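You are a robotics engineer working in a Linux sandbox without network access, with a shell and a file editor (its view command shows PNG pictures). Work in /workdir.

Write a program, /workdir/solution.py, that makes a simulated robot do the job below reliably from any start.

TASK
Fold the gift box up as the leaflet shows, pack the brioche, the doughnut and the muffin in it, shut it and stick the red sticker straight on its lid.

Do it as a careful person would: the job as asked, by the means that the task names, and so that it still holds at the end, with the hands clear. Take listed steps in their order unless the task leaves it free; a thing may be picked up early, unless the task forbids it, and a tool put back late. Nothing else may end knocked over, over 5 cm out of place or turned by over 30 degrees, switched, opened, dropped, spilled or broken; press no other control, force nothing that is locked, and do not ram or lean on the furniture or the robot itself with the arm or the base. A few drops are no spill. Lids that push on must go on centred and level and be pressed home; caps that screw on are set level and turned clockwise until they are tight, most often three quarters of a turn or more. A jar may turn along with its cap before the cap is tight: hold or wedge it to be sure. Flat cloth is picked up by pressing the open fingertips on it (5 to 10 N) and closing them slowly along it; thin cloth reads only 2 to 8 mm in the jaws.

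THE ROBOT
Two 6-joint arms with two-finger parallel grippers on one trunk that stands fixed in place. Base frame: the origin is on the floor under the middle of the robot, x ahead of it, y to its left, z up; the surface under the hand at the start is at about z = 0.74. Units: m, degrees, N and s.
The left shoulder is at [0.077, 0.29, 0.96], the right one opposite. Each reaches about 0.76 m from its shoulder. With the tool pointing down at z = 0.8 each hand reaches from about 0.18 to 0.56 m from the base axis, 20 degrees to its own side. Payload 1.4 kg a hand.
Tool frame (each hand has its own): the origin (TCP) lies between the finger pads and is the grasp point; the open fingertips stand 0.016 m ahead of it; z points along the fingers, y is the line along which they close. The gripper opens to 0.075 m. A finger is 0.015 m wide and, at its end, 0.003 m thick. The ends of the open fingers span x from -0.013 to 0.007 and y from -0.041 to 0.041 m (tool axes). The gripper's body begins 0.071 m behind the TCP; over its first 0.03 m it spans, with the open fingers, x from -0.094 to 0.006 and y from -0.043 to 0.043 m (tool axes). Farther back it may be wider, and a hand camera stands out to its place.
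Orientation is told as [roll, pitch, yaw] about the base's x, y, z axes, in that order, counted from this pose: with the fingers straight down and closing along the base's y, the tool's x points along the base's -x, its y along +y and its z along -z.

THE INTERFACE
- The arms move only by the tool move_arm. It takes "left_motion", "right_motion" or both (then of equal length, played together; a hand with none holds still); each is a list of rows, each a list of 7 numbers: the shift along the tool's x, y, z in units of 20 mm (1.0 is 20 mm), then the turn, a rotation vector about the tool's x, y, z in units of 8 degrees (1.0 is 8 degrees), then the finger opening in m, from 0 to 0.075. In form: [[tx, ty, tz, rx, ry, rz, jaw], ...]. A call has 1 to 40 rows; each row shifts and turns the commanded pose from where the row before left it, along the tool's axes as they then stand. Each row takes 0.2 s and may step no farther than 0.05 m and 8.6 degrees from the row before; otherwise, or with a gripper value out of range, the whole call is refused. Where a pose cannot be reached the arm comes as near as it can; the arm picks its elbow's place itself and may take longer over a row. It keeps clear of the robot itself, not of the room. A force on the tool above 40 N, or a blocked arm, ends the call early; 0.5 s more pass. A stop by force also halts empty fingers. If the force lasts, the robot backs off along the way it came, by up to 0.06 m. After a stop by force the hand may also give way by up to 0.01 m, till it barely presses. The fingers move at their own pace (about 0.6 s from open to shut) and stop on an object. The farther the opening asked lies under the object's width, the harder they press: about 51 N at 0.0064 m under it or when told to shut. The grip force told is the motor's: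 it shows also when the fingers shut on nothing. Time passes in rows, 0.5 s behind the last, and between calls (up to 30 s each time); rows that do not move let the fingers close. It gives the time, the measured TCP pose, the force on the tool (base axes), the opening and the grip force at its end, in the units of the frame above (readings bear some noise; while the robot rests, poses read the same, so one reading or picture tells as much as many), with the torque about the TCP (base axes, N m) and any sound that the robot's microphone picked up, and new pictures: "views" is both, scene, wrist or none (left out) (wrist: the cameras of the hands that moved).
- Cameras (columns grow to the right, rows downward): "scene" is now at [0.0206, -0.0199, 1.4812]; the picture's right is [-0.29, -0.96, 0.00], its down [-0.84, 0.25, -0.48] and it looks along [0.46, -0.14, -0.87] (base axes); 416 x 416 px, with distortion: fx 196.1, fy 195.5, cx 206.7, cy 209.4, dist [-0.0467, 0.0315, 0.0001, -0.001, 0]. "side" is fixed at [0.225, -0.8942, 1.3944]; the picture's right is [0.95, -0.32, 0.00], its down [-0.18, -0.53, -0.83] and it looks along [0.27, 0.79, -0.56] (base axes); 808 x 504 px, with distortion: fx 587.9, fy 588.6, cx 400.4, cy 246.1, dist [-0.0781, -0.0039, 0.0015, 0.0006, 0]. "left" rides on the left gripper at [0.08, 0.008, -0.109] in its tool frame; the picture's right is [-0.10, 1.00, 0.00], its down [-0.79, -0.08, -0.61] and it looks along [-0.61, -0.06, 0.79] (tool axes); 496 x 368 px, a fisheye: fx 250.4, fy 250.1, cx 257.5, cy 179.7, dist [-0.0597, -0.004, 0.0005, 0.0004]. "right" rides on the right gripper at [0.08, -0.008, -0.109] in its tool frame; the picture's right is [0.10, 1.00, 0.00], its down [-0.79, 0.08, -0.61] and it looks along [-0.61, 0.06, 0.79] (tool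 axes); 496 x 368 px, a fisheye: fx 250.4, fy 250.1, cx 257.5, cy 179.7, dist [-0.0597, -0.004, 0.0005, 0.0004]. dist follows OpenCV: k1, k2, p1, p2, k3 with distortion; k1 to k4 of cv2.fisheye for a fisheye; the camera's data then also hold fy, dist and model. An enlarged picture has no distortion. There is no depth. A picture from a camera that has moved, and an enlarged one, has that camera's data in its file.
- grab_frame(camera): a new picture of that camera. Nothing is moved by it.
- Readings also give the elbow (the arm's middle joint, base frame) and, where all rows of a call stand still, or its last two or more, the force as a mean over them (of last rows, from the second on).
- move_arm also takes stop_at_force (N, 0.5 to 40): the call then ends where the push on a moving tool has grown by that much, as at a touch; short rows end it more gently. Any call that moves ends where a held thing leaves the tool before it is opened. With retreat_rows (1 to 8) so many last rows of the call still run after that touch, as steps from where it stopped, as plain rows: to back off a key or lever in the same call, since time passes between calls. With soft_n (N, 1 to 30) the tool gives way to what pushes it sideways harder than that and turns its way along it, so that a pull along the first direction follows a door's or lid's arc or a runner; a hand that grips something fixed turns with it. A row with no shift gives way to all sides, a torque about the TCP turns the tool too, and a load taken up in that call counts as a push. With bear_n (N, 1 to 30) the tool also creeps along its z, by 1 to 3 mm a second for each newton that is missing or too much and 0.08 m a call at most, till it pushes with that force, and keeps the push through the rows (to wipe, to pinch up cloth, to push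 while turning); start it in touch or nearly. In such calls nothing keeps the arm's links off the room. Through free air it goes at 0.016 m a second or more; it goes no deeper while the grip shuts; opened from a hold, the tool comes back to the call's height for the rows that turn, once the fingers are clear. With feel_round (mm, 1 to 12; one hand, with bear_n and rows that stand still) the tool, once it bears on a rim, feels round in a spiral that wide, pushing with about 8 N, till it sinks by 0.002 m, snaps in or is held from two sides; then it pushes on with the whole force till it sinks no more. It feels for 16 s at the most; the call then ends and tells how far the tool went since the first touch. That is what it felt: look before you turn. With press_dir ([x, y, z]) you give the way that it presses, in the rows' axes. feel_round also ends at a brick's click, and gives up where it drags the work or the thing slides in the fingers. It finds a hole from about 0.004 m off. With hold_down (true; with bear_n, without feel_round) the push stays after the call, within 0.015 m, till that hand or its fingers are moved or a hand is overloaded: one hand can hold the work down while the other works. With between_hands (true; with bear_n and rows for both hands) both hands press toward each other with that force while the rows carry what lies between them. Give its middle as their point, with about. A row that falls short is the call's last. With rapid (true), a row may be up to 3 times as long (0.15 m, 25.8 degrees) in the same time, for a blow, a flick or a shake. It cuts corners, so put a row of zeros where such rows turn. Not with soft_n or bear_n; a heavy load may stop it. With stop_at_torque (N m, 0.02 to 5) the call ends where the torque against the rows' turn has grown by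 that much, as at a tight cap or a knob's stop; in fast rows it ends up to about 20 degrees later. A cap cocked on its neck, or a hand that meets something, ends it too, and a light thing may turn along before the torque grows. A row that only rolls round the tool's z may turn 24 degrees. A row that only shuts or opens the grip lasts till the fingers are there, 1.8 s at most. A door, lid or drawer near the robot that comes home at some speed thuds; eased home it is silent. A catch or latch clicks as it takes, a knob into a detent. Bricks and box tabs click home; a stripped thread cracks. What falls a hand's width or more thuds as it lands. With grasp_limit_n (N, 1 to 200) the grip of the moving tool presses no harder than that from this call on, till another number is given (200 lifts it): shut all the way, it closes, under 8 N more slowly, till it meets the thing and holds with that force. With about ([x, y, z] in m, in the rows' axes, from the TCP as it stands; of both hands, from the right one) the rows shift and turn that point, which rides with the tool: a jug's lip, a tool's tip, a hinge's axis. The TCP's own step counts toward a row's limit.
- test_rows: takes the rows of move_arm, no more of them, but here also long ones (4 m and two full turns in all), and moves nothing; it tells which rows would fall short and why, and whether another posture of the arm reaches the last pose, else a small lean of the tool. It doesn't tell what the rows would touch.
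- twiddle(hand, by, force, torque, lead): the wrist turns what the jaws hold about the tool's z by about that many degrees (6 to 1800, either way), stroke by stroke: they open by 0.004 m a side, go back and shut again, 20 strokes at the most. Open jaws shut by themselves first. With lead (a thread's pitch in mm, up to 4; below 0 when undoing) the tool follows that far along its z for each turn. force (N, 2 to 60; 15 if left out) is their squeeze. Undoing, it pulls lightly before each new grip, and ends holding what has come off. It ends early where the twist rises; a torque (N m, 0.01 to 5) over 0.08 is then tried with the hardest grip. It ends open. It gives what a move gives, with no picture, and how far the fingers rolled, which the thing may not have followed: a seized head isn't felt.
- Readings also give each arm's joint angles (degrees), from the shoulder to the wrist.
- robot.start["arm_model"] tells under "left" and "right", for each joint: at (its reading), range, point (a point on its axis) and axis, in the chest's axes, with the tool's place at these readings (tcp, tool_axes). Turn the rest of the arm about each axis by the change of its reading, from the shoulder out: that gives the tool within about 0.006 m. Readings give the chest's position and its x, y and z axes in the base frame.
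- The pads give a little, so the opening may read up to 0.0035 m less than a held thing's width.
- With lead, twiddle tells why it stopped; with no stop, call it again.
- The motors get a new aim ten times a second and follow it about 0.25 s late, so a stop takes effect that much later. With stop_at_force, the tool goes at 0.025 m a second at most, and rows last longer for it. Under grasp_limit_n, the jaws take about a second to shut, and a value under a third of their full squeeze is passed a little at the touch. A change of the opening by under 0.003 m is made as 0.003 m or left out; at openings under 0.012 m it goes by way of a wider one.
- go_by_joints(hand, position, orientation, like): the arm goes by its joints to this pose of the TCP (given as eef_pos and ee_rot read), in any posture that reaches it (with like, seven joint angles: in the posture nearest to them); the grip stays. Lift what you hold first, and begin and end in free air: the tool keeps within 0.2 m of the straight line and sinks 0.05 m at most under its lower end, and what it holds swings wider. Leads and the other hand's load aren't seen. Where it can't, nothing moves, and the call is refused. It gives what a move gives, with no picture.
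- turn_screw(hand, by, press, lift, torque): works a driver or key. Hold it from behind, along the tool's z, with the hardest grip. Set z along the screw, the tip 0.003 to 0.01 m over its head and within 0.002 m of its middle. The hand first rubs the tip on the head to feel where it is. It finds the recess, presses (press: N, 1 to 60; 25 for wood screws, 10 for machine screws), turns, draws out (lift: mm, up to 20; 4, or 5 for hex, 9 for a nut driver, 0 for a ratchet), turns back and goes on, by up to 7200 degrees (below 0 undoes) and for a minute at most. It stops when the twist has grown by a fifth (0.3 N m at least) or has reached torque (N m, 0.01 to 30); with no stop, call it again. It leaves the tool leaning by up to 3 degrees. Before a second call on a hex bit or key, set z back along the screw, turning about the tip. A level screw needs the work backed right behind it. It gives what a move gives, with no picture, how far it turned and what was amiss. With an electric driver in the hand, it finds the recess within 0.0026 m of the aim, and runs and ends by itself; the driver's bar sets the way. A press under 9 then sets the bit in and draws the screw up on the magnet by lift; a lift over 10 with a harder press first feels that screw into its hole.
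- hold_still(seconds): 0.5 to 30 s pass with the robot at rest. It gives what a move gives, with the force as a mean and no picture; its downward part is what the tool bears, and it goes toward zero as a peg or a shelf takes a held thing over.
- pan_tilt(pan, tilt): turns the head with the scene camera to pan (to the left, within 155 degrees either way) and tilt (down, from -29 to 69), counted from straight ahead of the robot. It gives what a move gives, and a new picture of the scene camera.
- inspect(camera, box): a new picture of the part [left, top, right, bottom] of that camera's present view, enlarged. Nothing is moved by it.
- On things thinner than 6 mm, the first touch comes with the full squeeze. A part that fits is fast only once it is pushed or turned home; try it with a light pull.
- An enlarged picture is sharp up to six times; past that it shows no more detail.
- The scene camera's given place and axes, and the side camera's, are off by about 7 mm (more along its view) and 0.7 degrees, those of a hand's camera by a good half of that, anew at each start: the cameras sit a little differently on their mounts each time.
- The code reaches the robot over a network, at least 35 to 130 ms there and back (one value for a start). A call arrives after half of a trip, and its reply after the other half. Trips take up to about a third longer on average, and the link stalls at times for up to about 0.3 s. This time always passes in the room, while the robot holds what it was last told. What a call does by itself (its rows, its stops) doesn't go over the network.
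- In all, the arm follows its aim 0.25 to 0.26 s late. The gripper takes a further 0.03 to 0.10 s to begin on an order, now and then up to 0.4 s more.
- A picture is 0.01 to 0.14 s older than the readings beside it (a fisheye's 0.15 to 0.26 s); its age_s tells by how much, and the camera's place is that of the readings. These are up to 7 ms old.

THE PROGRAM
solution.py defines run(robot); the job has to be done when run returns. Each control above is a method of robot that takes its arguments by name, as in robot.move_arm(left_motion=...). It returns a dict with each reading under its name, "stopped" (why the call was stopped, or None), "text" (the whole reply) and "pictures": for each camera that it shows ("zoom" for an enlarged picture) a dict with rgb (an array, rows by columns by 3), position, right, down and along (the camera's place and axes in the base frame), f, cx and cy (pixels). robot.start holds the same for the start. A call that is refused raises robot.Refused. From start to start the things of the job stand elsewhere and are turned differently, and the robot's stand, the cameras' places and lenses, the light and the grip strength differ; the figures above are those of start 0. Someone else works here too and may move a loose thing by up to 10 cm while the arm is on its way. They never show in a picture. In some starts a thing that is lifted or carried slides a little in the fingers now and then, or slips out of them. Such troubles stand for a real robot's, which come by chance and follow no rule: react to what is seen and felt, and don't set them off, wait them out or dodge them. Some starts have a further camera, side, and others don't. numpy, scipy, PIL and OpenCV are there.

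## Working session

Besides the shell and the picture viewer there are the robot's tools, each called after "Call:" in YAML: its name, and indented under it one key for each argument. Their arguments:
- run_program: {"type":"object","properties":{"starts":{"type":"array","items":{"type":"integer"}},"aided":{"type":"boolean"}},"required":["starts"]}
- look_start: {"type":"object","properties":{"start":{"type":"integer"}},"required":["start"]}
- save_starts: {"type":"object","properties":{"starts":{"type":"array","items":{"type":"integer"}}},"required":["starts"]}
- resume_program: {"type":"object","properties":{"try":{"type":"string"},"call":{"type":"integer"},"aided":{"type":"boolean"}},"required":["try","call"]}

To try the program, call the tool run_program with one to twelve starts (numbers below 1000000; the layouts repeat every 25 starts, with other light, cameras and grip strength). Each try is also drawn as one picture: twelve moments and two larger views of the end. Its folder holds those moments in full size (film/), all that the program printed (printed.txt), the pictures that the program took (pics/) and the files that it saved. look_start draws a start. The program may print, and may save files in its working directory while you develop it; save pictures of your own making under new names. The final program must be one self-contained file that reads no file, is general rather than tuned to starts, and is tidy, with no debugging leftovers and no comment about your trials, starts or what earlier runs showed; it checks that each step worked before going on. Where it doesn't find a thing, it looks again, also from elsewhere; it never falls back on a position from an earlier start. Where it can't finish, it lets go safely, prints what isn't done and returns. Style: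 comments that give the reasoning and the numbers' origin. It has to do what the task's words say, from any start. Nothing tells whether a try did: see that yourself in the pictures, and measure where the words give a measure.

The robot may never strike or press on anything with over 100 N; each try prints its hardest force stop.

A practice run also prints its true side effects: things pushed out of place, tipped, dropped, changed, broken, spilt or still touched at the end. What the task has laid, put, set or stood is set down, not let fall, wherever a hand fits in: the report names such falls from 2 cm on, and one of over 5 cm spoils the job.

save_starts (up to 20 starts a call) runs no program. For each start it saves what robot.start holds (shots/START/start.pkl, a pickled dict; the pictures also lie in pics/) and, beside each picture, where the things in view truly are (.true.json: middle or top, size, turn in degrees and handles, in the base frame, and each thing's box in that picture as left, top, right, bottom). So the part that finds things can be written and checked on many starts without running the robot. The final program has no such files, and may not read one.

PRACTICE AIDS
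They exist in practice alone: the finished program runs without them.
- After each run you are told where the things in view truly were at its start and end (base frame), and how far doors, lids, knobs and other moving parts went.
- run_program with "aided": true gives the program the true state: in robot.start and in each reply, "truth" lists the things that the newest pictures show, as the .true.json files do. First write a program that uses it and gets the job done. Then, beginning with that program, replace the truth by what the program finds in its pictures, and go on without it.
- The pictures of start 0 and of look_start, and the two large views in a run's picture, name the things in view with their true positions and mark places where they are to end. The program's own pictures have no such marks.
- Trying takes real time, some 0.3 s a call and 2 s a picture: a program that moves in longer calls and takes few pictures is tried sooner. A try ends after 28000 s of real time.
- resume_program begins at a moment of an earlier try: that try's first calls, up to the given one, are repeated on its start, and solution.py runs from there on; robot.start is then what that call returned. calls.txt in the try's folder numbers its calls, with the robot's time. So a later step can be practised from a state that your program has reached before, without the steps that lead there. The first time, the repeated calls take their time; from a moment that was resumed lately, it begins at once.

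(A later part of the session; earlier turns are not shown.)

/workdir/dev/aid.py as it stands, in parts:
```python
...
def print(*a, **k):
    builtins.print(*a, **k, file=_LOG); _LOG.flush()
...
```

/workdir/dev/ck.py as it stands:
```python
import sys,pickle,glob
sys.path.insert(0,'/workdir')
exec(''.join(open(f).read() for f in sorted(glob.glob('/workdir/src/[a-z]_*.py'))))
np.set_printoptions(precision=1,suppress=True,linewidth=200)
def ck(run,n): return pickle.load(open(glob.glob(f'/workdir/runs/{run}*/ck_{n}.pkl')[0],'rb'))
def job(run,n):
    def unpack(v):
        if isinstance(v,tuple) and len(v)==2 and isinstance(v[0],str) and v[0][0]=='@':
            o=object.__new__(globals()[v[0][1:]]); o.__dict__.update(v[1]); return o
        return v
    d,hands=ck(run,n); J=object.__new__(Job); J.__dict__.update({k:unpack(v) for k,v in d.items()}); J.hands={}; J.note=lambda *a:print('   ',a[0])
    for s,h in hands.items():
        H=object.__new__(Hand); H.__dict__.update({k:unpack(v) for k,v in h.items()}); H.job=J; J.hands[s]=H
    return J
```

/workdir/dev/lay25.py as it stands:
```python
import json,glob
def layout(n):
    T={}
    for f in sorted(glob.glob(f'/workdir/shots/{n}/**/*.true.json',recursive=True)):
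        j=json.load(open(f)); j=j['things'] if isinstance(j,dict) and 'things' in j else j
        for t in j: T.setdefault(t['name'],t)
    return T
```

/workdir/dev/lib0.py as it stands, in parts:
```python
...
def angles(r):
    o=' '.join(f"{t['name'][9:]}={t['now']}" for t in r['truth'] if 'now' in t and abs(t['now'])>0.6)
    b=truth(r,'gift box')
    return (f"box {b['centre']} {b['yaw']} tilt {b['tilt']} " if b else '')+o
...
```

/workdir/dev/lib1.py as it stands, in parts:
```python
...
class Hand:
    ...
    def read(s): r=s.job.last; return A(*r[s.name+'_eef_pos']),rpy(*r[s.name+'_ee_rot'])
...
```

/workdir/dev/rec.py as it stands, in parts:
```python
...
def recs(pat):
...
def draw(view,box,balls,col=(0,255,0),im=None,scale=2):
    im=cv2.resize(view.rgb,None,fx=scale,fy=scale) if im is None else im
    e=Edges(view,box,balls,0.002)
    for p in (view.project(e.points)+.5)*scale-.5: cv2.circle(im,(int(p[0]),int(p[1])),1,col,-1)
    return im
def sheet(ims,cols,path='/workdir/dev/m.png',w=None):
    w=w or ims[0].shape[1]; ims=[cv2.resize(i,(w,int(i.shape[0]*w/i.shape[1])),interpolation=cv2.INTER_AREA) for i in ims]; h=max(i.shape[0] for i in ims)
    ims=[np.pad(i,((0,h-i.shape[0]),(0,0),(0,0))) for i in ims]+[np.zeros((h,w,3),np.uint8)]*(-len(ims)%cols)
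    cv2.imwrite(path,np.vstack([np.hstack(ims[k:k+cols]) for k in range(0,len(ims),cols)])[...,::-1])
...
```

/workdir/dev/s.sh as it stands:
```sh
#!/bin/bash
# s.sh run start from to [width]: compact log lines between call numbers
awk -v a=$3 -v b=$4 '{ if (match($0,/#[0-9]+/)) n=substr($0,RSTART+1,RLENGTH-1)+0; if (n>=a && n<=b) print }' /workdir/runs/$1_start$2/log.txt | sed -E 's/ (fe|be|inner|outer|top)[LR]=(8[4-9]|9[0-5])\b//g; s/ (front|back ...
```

View /workdir/dev/m.png

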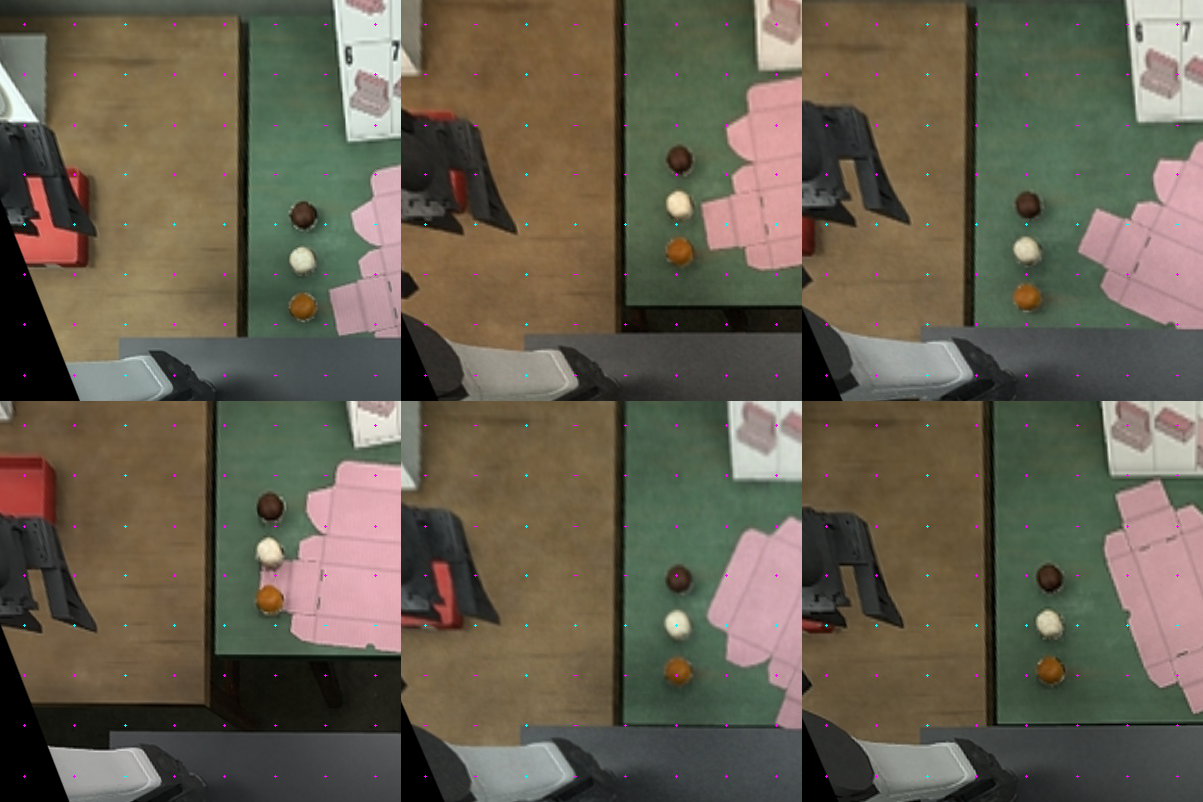

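```bash
cd /workdir && dev/s.sh 084 40 15 91 140 | head -30; echo; dev/s.sh 084 30 290 385 150 | grep -v -E "station" | head -40; python3 -c "
exec(open('/workdir/dev/ck.py').read()); exec(open('/workdir/dev/lay25.py').read())
for n in (0,12,24):
    T=layout(n); print([(k,t.get('centre'),t.get('size')) for k,t in T.items() if 'gift' not in k and t.get('centre',[0,0])[1]>.3])
" | cut -c1-400
```

```text
17 mount right [-1.8 1.2 5. ] [ 0. 0. -0.] 
== #20 19s real 23s STEP 1 raise the front wall try 0
#21 survey share 0.96 sd [0.4 0.3 1.4] moved [0 0 0] off[2 6] -0.6 front=1(0)
22 station [ 462. -200.] -38 cost 4.5 free 4.5 
22 spots [[-83.0, 137.0], [164.0, -129.0]] 15 
34 slid err[4 6 3] w=0.0 F[-2 0 4] box[4 0 1] 0 
36 station [ 464.5 -201.5] -38 cost 0.2 free 0.2 
46 high 1.7 
47 high 1.3 
49 shut err[0 0 -2] w=69.1 F[-2 0 23] box[-1 0 1] 0 
50 rolled err[6 4 -7] w=37.8 F[2 1 20] box[-3 0 1] 0 front=6
62 shut err[-1 0 -2] w=67.5 F[0 1 23] box[-1 -1 1] 0 front=6
63 rolled err[1 1 -2] w=61.8 F[2 1 20] box[-1 -1 1] 0 front=50
75 shut err[0 0 -2] w=68.2 F[-1 1 22] box[0 0 1] -0 front=24
#76 !! ['stopped in row 6 (right hand): the force on the tool passed its limit at 40 N (the readings are from after the stop); the commanded
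Trying to raise the front wall: an arm stopped: stopped in row 6 (right hand): the force on the tool passed its limit at 40 N (the readings 
 at send:1088 < move:1056 < move:834 < lift_front:1748 < raise_front:1778 front=25
== #83 118s real 155s STEP 1 raise the front wall try 1
85 station [ 462. -200.] -38 cost 4.4 free 4.4 
85 spots [[-5.0, 146.0], [-5.0, -205.0]] -46 
Trying to raise the front wall: the left hand cannot reach.
 at travel:870 < approach:1238 < slide:1710 < slide_to:1725 < raise_front:1775 front=25
== #87 118s real 161s STEP 1 raise the front wall try 2
89 station [ 462. -200.] -38 cost 4.4 free 4.4 
89 spots [[-5.0, 146.0], [-5.0, -205.0]] -46 
Trying to raise the front wall: the left hand cannot reach.
 at travel:870 < approach:1238 < slide:1710 < slide_to:1725 < raise_front:1775 front=25
== #91 118s real 167s STEP 1 raise the front wall try 3
== END #91 118s real 167s front=25

294 slid err[0 -2 2] w=0.0 F[1 -3 8] box[-1 -2 1] -4 front=77
296 spots [[164.0, 129.0], [-2.0, -204.0]] 18 
311 slid err[-1 4 1] w=0.0 F[1 -2 8] box[-1 -1 1] 0 front=77
#322 look right share 0.87 d [-13 0 -2] [0 1 -2] sd [1.1 1.1 1.9] 
328 grasped err[1 0 -2] w=1.1 F[0 0 2] box[8 -8 1] 4 front=79
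333 first err[11 3 -3] w=1.5 F[-4 1 2] box[54 -7 52] 6 t79 front=22 back=79
#336 survey share 0.89 sd [0.6 0.6 2.5] moved [12 -6 0] off[1 -4] -0.8 base=-39(-39) front=76(42)
336 rest -39 76 err[0 -1 -4] w=74.9 F[0 0 -1] box[12 0 34] 1 t39 front=42 back=39
337 deep err[1 0 -1] w=74.9 F[0 0 1] box[13 1 35] 1 t41 front=42 back=41
#340 survey share 0.83 sd [1. 0.7 3. ] moved [6 0 0] off[4 -4] -0.5 base=-61(-71) front=45(42)
340 70: -61 45 err[-3 -3 -4] w=1.9 F[-1 -1 -1] box[35 0 50] 1 t71 front=42 back=71
347 carried [306. 100.] -22 err[3 3 0] w=1.9 F[1 0 0] box[64 19 57] 4 t86 front=4 back=83 lid=3
350 held err[-2 -5 -2] w=1.9 F[0 0 10] box[109 14 36] 2 t152 back=143 lid=9 beR=-4
352 open err[0 -3 -3] w=59.7 F[-1 0 0] box[57 12 53] 2 t84 front=23 back=84
354 shallow err[0 0 -2] w=1.1 F[0 1 0] box[63 13 53] 4 t83 front=19 back=83
355 carried [306. 100.] 0 err[1 -1 -1] w=1.1 F[-1 0 0] box[67 6 57] 3 t81 front=22 back=80
359 down err[-5 -1 -2] w=1.1 F[-1 -3 12] box[9 6 1] 3 back=70
#360 !! ['the right forearm leant on something, up to 17 N']
#361 !! ['the right forearm leant on something, up to 18 N']
#362 !! ['the right forearm leant on something, up to 18 N']
362 over err[-4 2 20] w=1.5 F[-9 0 7] box[19 10 17] -1 t16 front=121 back=70 wingR=3
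#363 !! ['the right forearm leant on something, up to 17 N']
== #367 566s real 827s STEP 3 build the side walls try 0
Trying to build the side walls: the left hand does not have the card.
 at check_grip:1581 < pinch:1576 < hold:1592 < move_box:1620 < clamp:2051 < prepare_side:2060 < build_side:2075 < build_sides:2103 front=37 back=72
== #381 587s real 853s STEP 3 build the side walls try 1
[]
[]
[]
```

```bash
cd /workdir && dev/s.sh 084 30 362 404 190 | head -30; cat > /tmp/a.py <<'E'
exec(open('/workdir/dev/rec.py').read())
ims=[]
for r in recs('084_start30'):
    if 364<=r['count']<=380 and r['kind'] in('scene','left','right','trouble'):
        print(r['count'],r['kind'],{k:round(v) for k,v in r['box'].angles.items() if abs(v)>3},{k:round(v) for k,v in r['true'].items() if abs(v)>3}, r['tbox']['tilt'], r['tbox']['centre'], r['box'].p.round(3).tolist())
        ims.append(draw(r['view'],r['box'],r['balls'],scale=1))
sheet(ims,4,w=400)
E
python3 /tmp/a.py
```

```text
#362 !! ['the right forearm leant on something, up to 18 N']
362 over err[-4 2 20] w=1.5 F[-9 0 7] box[19 10 17] -1 t16 front=121 back=70 wingR=3
#363 !! ['the right forearm leant on something, up to 17 N']
== #367 566s real 827s STEP 3 build the side walls try 0
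369 station [330. 100.] 15 cost 4.8 free 4.8 
Trying to build the side walls: the left hand does not have the card.
 at check_grip:1581 < pinch:1576 < hold:1592 < move_box:1620 < clamp:2051 < prepare_side:2060 < build_side:2075 < build_sides:2103 front=37 back=72
== #381 587s real 853s STEP 3 build the side walls try 1
383 station [318. 120.] 7 cost 4.7 free 0.0 
#386 look right share 0.83 d [14 -5 0] [0 0 3] sd [1. 0.5 0.8] front=48(47)
Trying to build the side walls: the right hand does not have the card.
 at check_grip:1581 < pinch:1576 < hold:1592 < move_box:1620 < clamp:2051 < prepare_side:2060 < build_side:2075 < build_sides:2103 front=47 back=71
== #398 613s real 882s STEP 3 build the side walls try 2
400 station [342. 80.] 15 cost 5.1 free 5.1 
#403 look left share 0.86 d [2 0 -1] [0 0 0] sd [1.1 0.7 1.3] front=96(47)
Trying to build the side walls: the left hand does not have the card.
 at check_grip:1581 < pinch:1576 < hold:1592 < move_box:1620 < clamp:2051 < prepare_side:2060 < build_side:2075 < build_sides:2103 front=47 back=71
367 scene {'front': 80, 'back': 63} {'front': 63, 'back': 70} 0 [0.309, 0.112, 0.741] [0.306, 0.1, 0.74]
368 scene {'front': 65, 'back': 71} {'front': 63, 'back': 70} 0 [0.309, 0.112, 0.741] [0.311, 0.109, 0.74]
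372 left {'front': 65, 'back': 71} {'front': 63, 'back': 71} 0 [0.309, 0.112, 0.741] [0.311, 0.109, 0.74]
375 trouble {'front': 64, 'back': 71} {'front': 37, 'back': 72} 13 [0.352, 0.101, 0.752] [0.311, 0.109, 0.74]
```

View /workdir/dev/m.png

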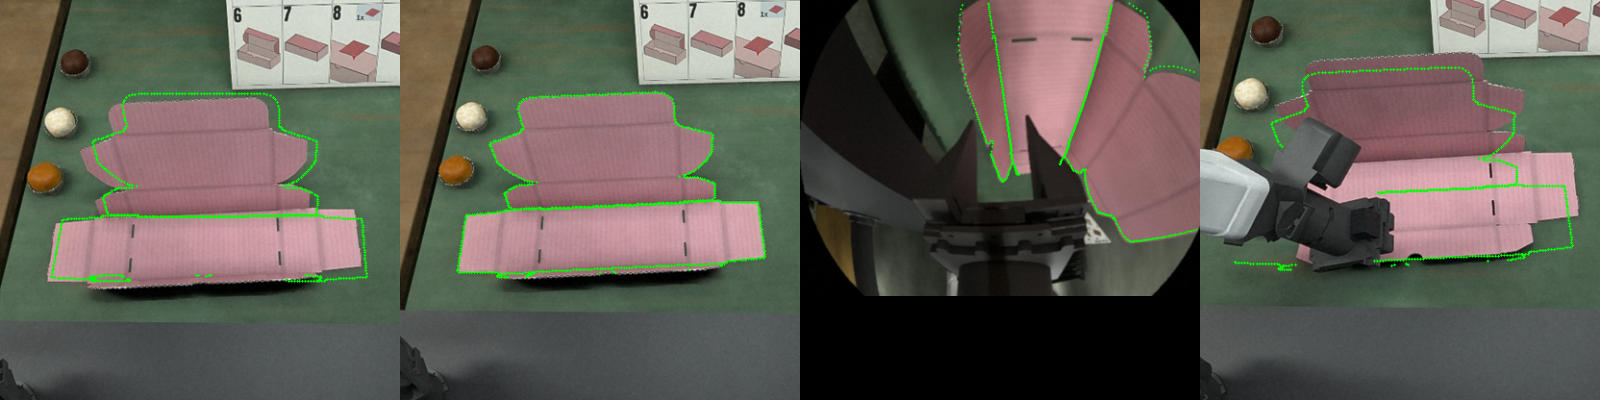

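```bash
cd /workdir && dev/s.sh 084 49 25 740 175 | grep -E "taken|put |pull|STEP" | sed -E 's/box\[[^]]*\] -?[0-9]+ \|//; s/ tNone//; s/err\[[^]]*\] //' | cut -c1-120 | head -90
```

```text
== #26 29s real 33s STEP 1 raise the front wall try 0
28 pull brioche yaw 45 way [-42.4 42.4 0. ] pin [79. 61. 0.8] 78 
44 taken brioche 45 5 w=33.0 F[-1 1 1]  brioch inhand[1 1 -7] onbox[-42 205 18] 
47 pulled 12 w=29.1 F[-1 2 0]  brioch inhand[37 -38 -20] onbox[-50 210 16] 
50 put w=33.9 F[0 0 1]  brioch inhand[35 -34 -6] onbox[-49 209 16] 
57 pull brioche yaw 45 way [-35.4 35.4 0. ] pin [79. 61. 0.8] 78 
73 taken brioche 45 5 w=33.6 F[0 0 0]  brioch inhand[3 1 -11] onbox[-48 208 16] 
76 pulled 12 w=29.4 F[0 -1 1]  brioch inhand[35 -32 -23] onbox[-48 211 16] 
80 put w=33.6 F[2 -1 0]  brioch inhand[36 -35 -6] onbox[-46 210 16] 
87 pull brioche yaw 45 way [-31.8 31.8 0. ] pin [79. 61. 0.8] 78 
103 taken brioche 45 5 w=31.9 F[0 0 0]  brioch inhand[3 0 -8] onbox[-45 210 16] 
106 pulled 0 w=28.3 F[3 -2 0] box[-1 0 2] 1 t1 | brioch inhand[6 -4 -15] onbox[-55 221 16] 
112 put w=34.7 F[2 -2 3]  brioch inhand[10 -9 -14] onbox[-56 223 12] 
119 pull brioche yaw 45 way [-28.3 28.3 0. ] pin [37. 97. 0.8] 78 
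131 taken brioche 45 5 w=34.7 F[-1 0 0]  brioch inhand[3 -1 -7] onbox[-50 216 16] 
134 pulled 22 w=28.3 F[2 -2 -2]  brioch inhand[5 -6 -13] onbox[-58 221 37] 
140 put w=34.4 F[-2 0 6]  brioch inhand[13 -14 -18] onbox[-54 229 8] 
147 pull brioche yaw 30 way [-20. 34.6 0. ] pin [73. 37. 0.8] 79 
159 taken brioche 30 5 w=32.5 F[-1 -1 0]  brioch inhand[3 -2 -8] onbox[-51 221 16] 
162 pulled 0 w=28.8 F[1 -3 -1] box[-1 0 2] 1 t1 | brioch inhand[0 -9 -12] onbox[-57 228 19] 
168 put w=33.9 F[1 0 5]  brioch inhand[5 -27 -17] onbox[-57 230 10] 
175 pull brioche yaw 30 way [-17.5 30.3 0. ] pin [79. 19. 0.8] 78 
191 taken brioche 30 5 w=33.3 F[1 -1 -1]  brioch inhand[7 1 -10] onbox[-52 224 14] 
194 pulled 12 w=29.4 F[0 -1 0]  brioch inhand[14 -17 -29] onbox[-55 232 11] 
200 put w=33.6 F[-2 0 7]  brioch inhand[14 -20 -20] onbox[-53 234 7] 
207 pull brioche yaw 30 way [-17.5 30.3 0. ] pin [79. 19. 0.8] 78 
220 taken brioche 30 5 w=34.7 F[-1 0 0]  brioch inhand[6 0 -10] onbox[-52 224 15] 
223 pulled 0 w=28.3 F[2 -2 0]  brioch inhand[7 -6 -18] onbox[-55 232 12] 
229 put w=34.4 F[-1 0 6]  brioch inhand[12 -19 -20] onbox[-55 235 8] 
== #238 372s real 972s STEP 1 raise the front wall try 1
240 pull brioche yaw 45 way [-24.7 24.7 0. ] pin [37. 97. 0.8] 78 
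255 taken brioche 45 5 w=32.5 F[0 -1 1]  brioch inhand[2 0 -10] onbox[-53 223 16] 
258 pulled 12 w=28.6 F[-1 -1 0]  brioch inhand[22 -22 -28] onbox[-56 226 13] 
263 put w=33.3 F[0 1 5]  brioch inhand[24 -23 -13] onbox[-56 227 9] 
270 pull brioche yaw 45 way [-24.7 24.7 0. ] pin [37. 97. 0.8] 79 
286 taken brioche 45 5 w=32.5 F[-1 1 0]  brioch inhand[3 1 -9] onbox[-53 221 16] 
289 pulled 12 w=28.3 F[0 0 0]  brioch inhand[23 -21 -27] onbox[-56 224 13] 
293 put w=34.2 F[-1 1 4]  brioch inhand[25 -22 -13] onbox[-56 225 9] 
300 pull brioche yaw 45 way [-24.7 24.7 0. ] pin [37. 97. 0.8] 79 
317 taken brioche 45 5 w=33.3 F[0 0 0]  brioch inhand[5 2 -9] onbox[-56 222 16] 
320 pulled 0 w=29.7 F[0 -1 1]  brioch inhand[7 -3 -19] onbox[-64 231 11] 
326 put w=33.9 F[-2 -1 6]  brioch inhand[13 -7 -18] onbox[-63 235 8] 
333 pull brioche yaw 45 way [-21.2 21.2 0. ] pin [37. 97. 0.8] 79 
349 taken brioche 45 5 w=33.0 F[0 0 -1]  brioch inhand[2 -1 -11] onbox[-59 224 15] 
352 pulled 22 w=29.1 F[0 2 0]  brioch inhand[11 -15 -36] onbox[-72 231 12] 
358 put w=34.2 F[0 0 6]  brioch inhand[9 -14 -16] onbox[-67 232 9] 
365 pull doughnut yaw -60 way [43.3 25. 0. ] pin [-89. 91. 1.1] 79 
380 taken doughnut -60 5 w=33.0 F[1 -1 0]  doughn inhand[-2 3 -4] onbox[41 215 20] 
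383 pulled 0 w=29.1 F[-1 -1 1]  doughn inhand[-15 5 -8] onbox[55 233 12] 
389 put w=34.2 F[2 1 0]  doughn inhand[-41 -15 -8] onbox[49 227 14] 
396 pull doughnut yaw -75 way [38.6 10.4 0. ] pin [-71. 145. 1.] 79 
412 taken doughnut -75 5 w=32.8 F[1 0 0]  doughn inhand[-1 1 -7] onbox[47 223 18] 
415 pulled 12 w=28.8 F[0 -1 0]  doughn inhand[-23 5 -20] onbox[56 234 13] 
421 put w=33.9 F[-1 -1 3]  doughn inhand[-34 2 -13] onbox[55 236 11] 
428 pull doughnut yaw -75 way [38.6 10.4 0. ] pin [-77. 151. 1.] 79 
444 taken doughnut -75 5 w=32.2 F[0 0 0]  doughn inhand[-1 2 -7] onbox[49 227 17] 
447 pulled 0 w=28.6 F[-2 0 1]  doughn inhand[-7 1 -7] onbox[57 230 14] 
453 put w=33.9 F[-1 -2 2]  doughn inhand[-14 1 -13] onbox[59 236 11] 
== #462 734s real 1887s STEP 1 raise the front wall try 2
464 pull doughnut yaw -75 way [33.8 9.1 0. ] pin [-77. 151. 0.7] 79 
477 taken doughnut -75 5 w=33.3 F[-1 -1 0]  doughn inhand[-2 2 -10] onbox[51 230 16] 
480 pulled 12 w=29.4 F[0 -1 1]  doughn inhand[-24 3 -21] onbox[57 236 12] 
486 put w=34.4 F[0 -2 3]  doughn inhand[-30 1 -15] onbox[58 237 10] 
493 pull doughnut yaw -75 way [33.8 9.1 0. ] pin [-77. 151. 0.7] 79 
507 taken doughnut -75 5 w=32.8 F[0 0 0]  doughn inhand[-1 3 -7] onbox[51 231 16] 
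510 pulled 12 w=28.6 F[1 1 -1]  doughn inhand[-32 2 -23] onbox[54 237 13] 
516 put w=33.6 F[0 -1 2]  doughn inhand[-34 0 -12] onbox[54 237 11] 
523 pull doughnut yaw -75 way [33.8 9.1 0. ] pin [-77. 151. 0.7] 78 
539 taken doughnut -75 5 w=33.3 F[1 0 1]  doughn inhand[-1 4 -8] onbox[52 230 16] 
542 pulled 0 w=29.4 F[-1 -1 2]  doughn inhand[-6 3 -7] onbox[63 234 13] 
546 put w=33.6 F[-3 0 1]  doughn inhand[-35 1 -14] onbox[56 240 12] 
553 pull doughnut yaw -75 way [33.8 9.1 0. ] pin [-77. 151. 0.7] 79 
566 taken doughnut -75 5 w=32.8 F[1 0 0]  doughn inhand[-1 3 -10] onbox[55 234 16] 
569 pulled 22 w=29.1 F[0 0 0]  doughn inhand[-3 1 -12] onbox[81 245 27] 
575 put w=34.2 F[0 0 2]  doughn inhand[-5 3 -11] onbox[81 248 12] 
594 taken muffin -15 0 w=33.6 F[0 0 -1]  muffin inhand[-4 -4 -1] onbox[152 217 18] 
602 put w=33.6 F[1 -1 0]  muffin inhand[-4 -5 -1] onbox[168 287 19] 
621 taken doughnut -15 5 w=32.2 F[-1 0 0]  doughn inhand[5 -1 -11] onbox[81 242 14] 
626 put w=32.2 F[1 0 0]  doughn inhand[5 -3 -11] onbox[86 280 15] 
```

```bash
cd /workdir; ls; wc -l src/*; cat dev/mk.sh; cat dev/ed.py; cat dev/full.py
```

```text
__pycache__
dev
mock
pics
runs
shots
solution.py
src
start0
   286 src/a_geometry.py
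   396 src/b_vision.py
   243 src/c_hand.py
    76 src/c_station.py
   362 src/c_work.py
   260 src/d_move.py
   274 src/e_walls.py
   206 src/f_sides.py
   231 src/g_lid.py
   132 src/h_sticker.py
    29 src/i_job.py
  2495 total
#!/bin/bash
cd /workdir; cat src/[a-z]_*.py dev/aid.py "$@" > solution.py; python3 -m py_compile solution.py
def sub(f,a,b,n=1):
    f=f if '/' in f else '/workdir/src/'+f.removesuffix('.py')+'.py'
    s=open(f).read(); assert s.count(a)>=1,(f,a); assert n==0 or s.count(a)==n,(f,a,s.count(a)); open(f,'w').write(s.replace(a,b))
def cut(f,a,b,new):
    "replace from the start of a up to (not including) b"
    f=f if '/' in f else '/workdir/src/'+f.removesuffix('.py')+'.py'
    s=open(f).read(); assert s.count(a)==1,(f,a,s.count(a)); i=s.index(a); j=len(s) if b is None else s.index(b,i+1); open(f,'w').write(s[:i]+new+s[j:])
def experiment(j, L, R):
    j.tries = 3
    j.work()
```

```bash
cd /workdir; cat src/c_work.py
```

```text
# ---------------------------------------------------------------- the robot as a whole

# The variances of the box's place and turn before a look at it: it may have slid, but stays on the table.
BOX_DOUBT = np.diag(vec(0.012, 0.012, 0.001, 0.004, 0.004, 0.06)**2)


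class Worker:
    """Moves the hands, looks, and keeps what is known of the table."""

    def __init__(self, robot):
        self.robot, self.state = robot, robot.start
        self.hands = {side: Hand(self, side) for side in (1, -1)}
        self.clicks = self.jolts = 0
        self.head_mount = np.eye(3), np.zeros(3)
        self.wide = self.box = self.sticker = self.edge = self.left_edge = None
        self.fixed = np.zeros((0, 3))
        # The places of the pastries that stand on the table, and the v of those in the box.
        self.pastries, self.packed = {}, {}
        # The sides whose tabs are home, and how often each side has been tried.
        self.locked, self.goes = set(), {1: 0, -1: 0}

    def call(self, name, **arguments):
        try:
            reply = getattr(self.robot, name)(**arguments)
        except self.robot.Refused as why:
            raise Trouble(f"the robot refused {name}: {why}") from None
        if "left_eef_pos" in reply:
            self.state = reply
        self.clicks += "".join(re.findall(r"heard: (.*)", reply["text"])).count("click")
        return reply

    def wait(self, seconds):
        self.call("hold_still", seconds=seconds)

    def move(self, goals, step=0.03, degrees=7.5, grip=None):
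        """Takes one hand or both through their goals, in step. grip limits the squeeze."""
        before = {hand: (hand.command, hand.jaw, hand.goal) for hand in goals}
        rows, ends = {hand: [] for hand in goals}, []
        try:
            for stage in zip(*goals.values()):
                for hand, goal in zip(goals, stage):
                    rows[hand] += hand.rows_to(goal, step, degrees)
                ends.append(max(map(len, rows.values())))
                for hand in goals:
                    rows[hand] += [[0] * 6 + [hand.jaw]] * (ends[-1] - len(rows[hand]))
        except Trouble:
            for hand in goals:
                hand.command, hand.jaw, hand.goal = before[hand]
            raise
        for hand in goals:
            hand.limit = grip or hand.limit
        for start in range(0, ends[-1], 40):
            row = self.send({hand: rows[hand][start:start + 40] for hand in goals})
            if row is not None:
                stage = np.searchsorted(ends, start + row, "right")
                # A goal that the robot keeps falling just short of is as good as reached.
                if self.jolts > 2 and all(np.linalg.norm(hand.pose()[0] - path[stage].p) < 0.02 for hand, path in goals.items()):
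                    stage, self.jolts = stage + 1, 1
                if stage < len(ends):
                    self.move({hand: path[stage:] for hand, path in goals.items()}, step, degrees)
                return

    def send(self, rows):
        """Plays rows. Returns the row from which they have to be played again, if any."""
        motions = {hand.name + "_motion": np.array(part).tolist() for hand, part in rows.items()}
        reply = self.call("move_arm", grasp_limit_n=max(hand.limit for hand in rows), **motions)
        why = reply["stopped"] or "".join(re.findall(r".*out of reach.*", reply["text"]))
        if not why:
            self.jolts = 0
            return None
        row = int((re.findall(r"row (\d+)", why) or [1])[0]) - 1
        for hand, part in rows.items():
            hand.jaw = part[row][6]
            hand.restart()
        # A panel that slides between the fingers, a jolt to the holding hand, or a small shortfall do no harm.
        self.jolts += 1
        short = [(float(m), float(degrees)) for m, degrees in re.findall(r"short by ([\d.]+) m and ([\d.]+) deg", why)]
        harmless = "left the tool" in why or not any(f"{hand.name} hand" in why for hand in rows)
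        harmless |= bool(short) and all(m < 0.02 and degrees < 10 for m, degrees in short)
        # A stop takes the push off a hand that stood still, too.
        idle = {hand: hand.goal for hand in self.hands.values() if hand not in rows and reply["stopped"]}
        for hand in idle:
            hand.restart()
        if self.jolts > 6 or not harmless:
            raise Trouble(f"an arm stopped: {why}")
        for hand, goal in idle.items():
            hand.move(goal)
        return row

    def obstacles(self):
        ring = [(0.03 * cos(angle), 0.03 * sin(angle), z) for angle in range(0, 360, 45) for z in (-0.015, 0.015)]
        return np.vstack([self.fixed, *(place + ring for place in self.pastries.values())])

    def room(self, hand):
        other = self.hands[-hand.side]
        points = self.obstacles() if self.box is None else np.vstack([self.box.surface(), self.obstacles()])
        return Room(points, arm_balls(other.side, other.q(), other.jaw))

    def beside(self, hand, goal):
        """The gap between the arms, with one hand at a goal."""
        arm = arm_balls(hand.side, joints(hand.side, goal.p, goal.R), goal.jaw)
        return arms_apart(arm, self.room(hand).balls)[HAND_BALLS:].min()

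    def park(self, hand, swing=0):
        """Takes a hand out of the other's way, and out of the head camera's; swing turns it farther out."""
        shoulder, R = vec(0.06, 0.3 * hand.side, 0.98), rot(W, swing * hand.side)
        goal = Aim(shoulder + R @ vec(0.22, 0.12 * hand.side, swing / 1500), R @ tool(W - 0.3 * U, V), hand.jaw)
        if np.linalg.norm(hand.goal.p - goal.p) > 0.02:
            hand.travel(goal)

    def release(self):
        """Stops pushing, lets go, and takes both hands clear. Whatever of this fails, the rest is still tried."""
        low = [hand for hand in self.hands.values() if hand.pose()[0][2] < 0.94]
        steps = (lambda hand: hand.move(Aim(*hand.pose(), hand.jaw)),
                 lambda hand: hand.laden or hand.grip(min(75, hand.width() * 1000 + 22)),
                 lambda hand: hand.move(hand.goal.backed(0.03), step=0.01),
                 lambda hand: hand.move(hand.goal.moved(vec(0, 0.01 * hand.side, 0.03)), step=0.015))
        for hand in self.hands.values():
            hand.lag, hand.holding = np.zeros(6), False
        for step, hand in (*product(steps, low), *product([self.park] * 2, self.hands.values())):
            self.jolts = 0
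            with suppress(Trouble):
                step(hand)

    def balls(self):
        """Both arms as balls, to tell what they hide."""
        arms = [arm_balls(side, joints(side, *hand.pose()), hand.width()) for side, hand in self.hands.items()]
        return np.vstack([centres for centres, _ in arms]), np.hstack([radii for _, radii in arms])

    def tool_view(self, hand, crop=None):
        """A picture of the hand's camera, in the tool's axes."""
        if crop is None:
            view = View(self.call("grab_frame", camera=hand.name)["pictures"][hand.name])
        else:
            view = View(self.call("inspect", camera=hand.name, box=[int(n) for n in crop])["pictures"]["zoom"])
        p, R = hand.reading()
        return view.move(R.T, -R.T @ p)

    def come_to_rest(self, hand):
        """A hand's picture is a quarter of a second older than the readings, so the hand has to stand still."""
        for _ in range(4):
            before = hand.reading()[0]
            self.wait(0.5)
            if np.linalg.norm(hand.reading()[0] - before) < 0.002:
                return

    def hand_view(self, hand):
        self.come_to_rest(hand)
        p, R = hand.pose()
        return self.tool_view(hand).move(*hand.mount).move(R, p)

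    def head_view(self, centre, half):
        """An enlarged picture of the head camera, which shows so many m round a place."""
        size = np.clip(half * self.wide.focal[0] / np.linalg.norm(centre - self.wide.p), 35, 200)
        middle = np.clip(self.wide.project(centre), size, len(self.wide.rgb) - 1 - size)
        crop = [int(n) for n in (*middle - size, *middle + size)]
        return View(self.call("inspect", camera="scene", box=crop)["pictures"]["zoom"]).move(*self.head_mount)

    def calibrate(self, hand):
        """Finds from the open fingertips, dark over the bright card, how the camera sits on the hand."""
        self.come_to_rest(hand)
        # The corner of each fingertip that stands out in the picture, in the tool's axes.
        tips = np.array([(0.0055, k * (hand.width() / 2 + 0.0015), 0.016) for k in (-1, 1)])
        column, row = self.tool_view(hand).project(tips.mean(0))
        view = self.tool_view(hand, (column - 100, row - 74, column + 100, row + 74))
        grey = cv2.GaussianBlur(view.rgb.max(2).astype(np.float32), (0, 0), 0.8)
        size, found = int(0.016 * view.focal[0] / 0.15), []
        for column, row in np.round(view.project(tips)).astype(int):
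            left, top = max(0, column - size), max(0, row - size)
            patch = grey[top:row + int(1.5 * size), left:column + size]
            bright, dark = np.percentile(patch[:size // 3], 30), np.percentile(patch[-size // 2:], 15)
            finger = (patch < min((bright + dark) / 2, 1.5 * dark + 15)).astype(np.uint8)
            count, labels, stats, _ = cv2.connectedComponentsWithStats(finger)
            if count < 2:
                return
            rows, columns = np.nonzero(labels == 1 + np.argmax(stats[1:, 4]))
            found.append((left + columns[rows < rows.min() + size / 14].mean(), top + rows.min() - 0.5))
        rays, gap = view.rays(found), tips[1] - tips[0]
        normal = unit(np.cross(*rays))
        seen_gap = unit(gap - normal * (gap @ normal)) * np.linalg.norm(gap)
        depth = np.linalg.lstsq(np.c_[-rays[0], rays[1]], seen_gap, rcond=None)[0][0]
        R = turn(np.cross(unit(seen_gap), unit(gap)))
        place = tips[0] - R @ (depth * rays[0])
        self.note(f"mount {hand.name} {(place - view.p) * 1000} {np.degrees(rotvec(R))}")
        if np.linalg.norm(place - view.p) < 0.018:
            hand.mount, hand.calibrated = (R, place - R @ view.p), True

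    def calibrate_hands(self):
        """Calibrates each hand's camera that still needs it, if the hand reaches over the flat blank."""
        for side, hand in self.hands.items():
            goals = []
            for u, v, yaw in product((10, 50, 90), (-25, 0, 25), np.arange(-60, 31, 15) * side):
                R = rot(W, yaw) @ tool(W - 0.2 * U, V)
                # The camera looks past the fingertips at a spot that lies this far beyond them.
                goals.append(Aim(self.box.world((u, v, 90)) - rot(W, yaw) @ vec(0.07, 0, 0), R, 0.075))
            margins = hand.ease_of(goals, Room(self.obstacles()))
            if not hand.calibrated and margins.max() > 8:
                self.park(self.hands[-side])
                hand.travel(goals[np.argmax(margins)])
                self.calibrate(hand)
                self.look(hand)
                self.park(hand)

    def look(self, hand, **ranges):
        """Corrects where the hand is thought to be, and some hinges, by a picture of the box."""
        view = self.hand_view(hand)
        H, balls = hand.error_map(hand.q()), self.balls()
        # Friction leaves the arm somewhere else after each move, and the light box is easily nudged.
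        # If the picture does not fit that, earlier ones may have misled, so all is doubted anew.
        for extra in (0, 1):
            doubt = hand.doubt + np.diag(np.r_[[0] * 6, [0.004] * 3, [0.01] * 3]**2) + extra * FIRST_DOUBT
            before = H @ doubt @ H.T
            box, twist, after, share = match_box(view, self.box, balls, hand.pose()[0], before, ranges)
            self.note_look(hand, view, box, twist, after, share, ranges)
            # Either the box has been moved, which the head camera will show, or the hand is farther off than thought.
            far = extra or np.linalg.norm(twist[:3]) > 2.5 * np.sqrt(np.trace(before[:3, :3]))
            if share > 0.6 and self.in_place() if far else share > 0.4:
                break
        else:
            raise Trouble(f"the {hand.name} camera does not find the box in its place")
        gain = doubt @ H.T @ np.linalg.inv(before)
        hand.error = hand.error - gain @ twist
        hand.doubt = doubt - gain @ (before - after[:6, :6]) @ gain.T
        self.box.angles.update({name: box.angles[name] for name in ranges})

    def in_place(self):
        """Whether the head camera sees the box where it is thought to be."""
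        thought = self.box
        found = self.glance()
        seen, self.box = self.box, thought
        return found and np.abs(seen.surface() - thought.surface()).max() < 0.007

    def approach(self, hand, goal, short=0.03, **ranges):
        """Travels to just short of the goal, and checks there where the hand truly is."""
        hand.travel(goal.backed(short))
        self.look(hand, **ranges)

    def glance(self, margin=0.05, search=False, **ranges):
        """Finds the box, and some hinges, with the head camera. Tells whether that worked."""
        surface = self.box.surface()
        centre = (surface.min(0) + surface.max(0)) / 2
        view, balls = self.head_view(centre, np.abs(surface - centre).max() + margin), self.balls()
        guesses = [self.box]
        if search:
            changes = [{}] + [{name: angle} for name, span in ranges.items() for angle in np.linspace(*span, 4)]
            guesses = search_box(view, list(map(self.box.folded, changes)), balls, range(-70, 71, 5), 0.18)[:4]
        for guess in guesses:
            box, _, after, share = match_box(view, guess, balls, guess.p, BOX_DOUBT, ranges)
            self.note_survey(view, box, after, share, ranges)
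            if share > 0.65 and (np.sqrt(np.diag(after)[[0, 1, 5]]) < (0.0012, 0.0012, 0.008)).all():
                angles = self.box.folded({name: box.angles[name] for name in ranges}).angles
                # The fit may have the box a little above or below the table, along the line of sight.
                place = view.p + (box.p - view.p) * (TABLE - view.p[2]) / (box.p[2] - view.p[2])
                self.box = Box(rot(W, heading(box.R)), place, angles)
                return True
        return False

    def survey(self, **ranges):
        """Glances at the box; if need be, again with the free hands out of the way, and then all round."""
        if self.glance(**ranges):
            return
        for hand in self.hands.values():
            if not hand.holding:
                self.park(hand)
        if not self.glance(0.1, **ranges) and not self.glance(0.15, True, **ranges):
            raise Trouble("the head camera does not find the box")

    def find_blank(self):
        """The first sight of the blank. As it lies flat on the table, it also shows how the camera sits."""
        self.head_mount, balls = (np.eye(3), np.zeros(3)), self.balls()
        middle = Box(np.eye(3), vec(0.4, 0, TABLE))
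        box = search_box(self.head_view(middle.p, 0.55), [middle], balls, range(-180, 180, 6), 0.3)[0]
        view = self.head_view(box.world((50, 0, 0)), 0.3)
        box, _, _, share = match_box(view, box, balls, view.p, np.diag(vec(0.02, 0.02, 0.009, 0.01, 0.01, 0.08)**2), {})
        if share < 0.6:
            raise Trouble("the head camera does not find the blank")
        R = turn(np.cross(box.R[:, 2], W))
        place = view.p + R @ (box.p - view.p)
        self.head_mount = R, view.p - R @ view.p + (TABLE - place[2]) * W
        self.box = Box(rot(W, heading(R @ box.R)), vec(*place[:2], TABLE))

    def file_pastry(self, view, name, near, half, balls):
        """Looks for a pastry in a picture, and keeps where it is, on the table or in the box."""
        def possible(points):
            return (points[:, 0] > self.edge) & (points[:, 1] < self.left_edge) & ~hidden(view.p, points, balls)

        place, score = find_pastry(view, name, near, half, possible)
        u, v, _ = self.box.local(place)
        self.note_pastry(view, name, place, score)
        if score > 0.4 and self.box.angles["back"] > 60 and abs(u) < 50 and abs(v) < 110:
            self.packed[name] = v
        elif score > 0.4:
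            self.pastries[name] = place

    def find_pastries(self):
        for hand in self.hands.values():
            if not hand.holding:
                self.park(hand)
        known, self.pastries, self.packed = self.pastries, {}, {}
        centre = vec(self.edge + 0.2, self.left_edge - 0.3, TABLE + 0.024)
        for half in (0.33, 0.55):
            view = self.head_view(centre, half)
            for name in self.missing():
                self.file_pastry(view, name, centre, half, self.balls())
            if not self.missing():
                return
        # An arm or the open lid may hide a pastry; the hand's camera checks its place before it is taken.
        self.pastries.update({name: known[name] for name in self.missing() & known.keys()})

    def missing(self):
        return PASTRIES.keys() - self.pastries.keys() - self.packed.keys()

    def search_pastries(self):
        """Looks with the left hand's camera for the pastries that the head camera has lost."""
        hand = self.hands[1]
        for x, y in product((0.14, 0.3), (0.15, 0.35)):
            spot = vec(self.edge + x, self.left_edge - y, TABLE + 0.022)
            goal = Aim(spot + vec(-0.08, 0, 0.21), tool(W - 0.5 * U, V), hand.jaw)
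            if self.missing() and hand.ease_of([goal], self.room(hand))[0] > 0:
                hand.travel(goal)
                view = self.hand_view(hand)
                for name in self.missing():
                    self.file_pastry(view, name, spot, 0.16, self.balls())
        self.park(hand)

    def find_sticker(self):
        """The sticker lies level on its feeder, 75 mm above the table. The right arm may hide it."""
        centre = vec(0.4, -0.38, TABLE + 0.075)
        self.park(self.hands[1])
        for swing in (0, 55, -70):
            self.park(self.hands[-1], swing)
            frame = search_sticker(self.head_view(centre, 0.25), centre, 0.3)
            if frame is not None:
                frame, share = fit_sticker(self.head_view(frame.p, 0.1), frame, self.balls(), (0.005, 0.005, 0.002), (1, 1, 4))
                if share > 0.7 and not hidden(self.wide.p, frame.world(sticker_outline()[0]), self.balls()).any():
                    self.sticker = Box(rot(W, heading(frame.R)), frame.p)
                    return
        raise Trouble("the head camera does not find the sticker")

    def get_bearings(self):
        self.wide = View(self.call("pan_tilt", pan=0, tilt=64)["pictures"]["scene"])
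        for hand in self.hands.values():
            self.park(hand)
        self.find_blank()
        whole = lambda: (self.head_view(vec(0.48, -0.05, TABLE), 0.9), self.balls())
        sights = [whole()]
        self.edge, self.left_edge, leaflets = map_table(sights[0][0])
        self.fixed = leaflets
        self.find_pastries()
        self.search_pastries()
        if self.missing():
            raise Trouble("not found: " + ", ".join(self.missing()))
        self.find_sticker()
        self.park(self.hands[-1], 55)
        sights.append(whole())
        # The feeder reaches 110 mm beyond the sticker.
        feeder = self.sticker.world(np.mgrid[-35:111:14.5, -60:61:15, -75:1:25].reshape(3, -1).T)
        self.fixed = np.vstack([leaflets, feeder, map_clutter(sights, self.sticker, self.edge)])
        self.note_map(sights)
        self.calibrate_hands()
```

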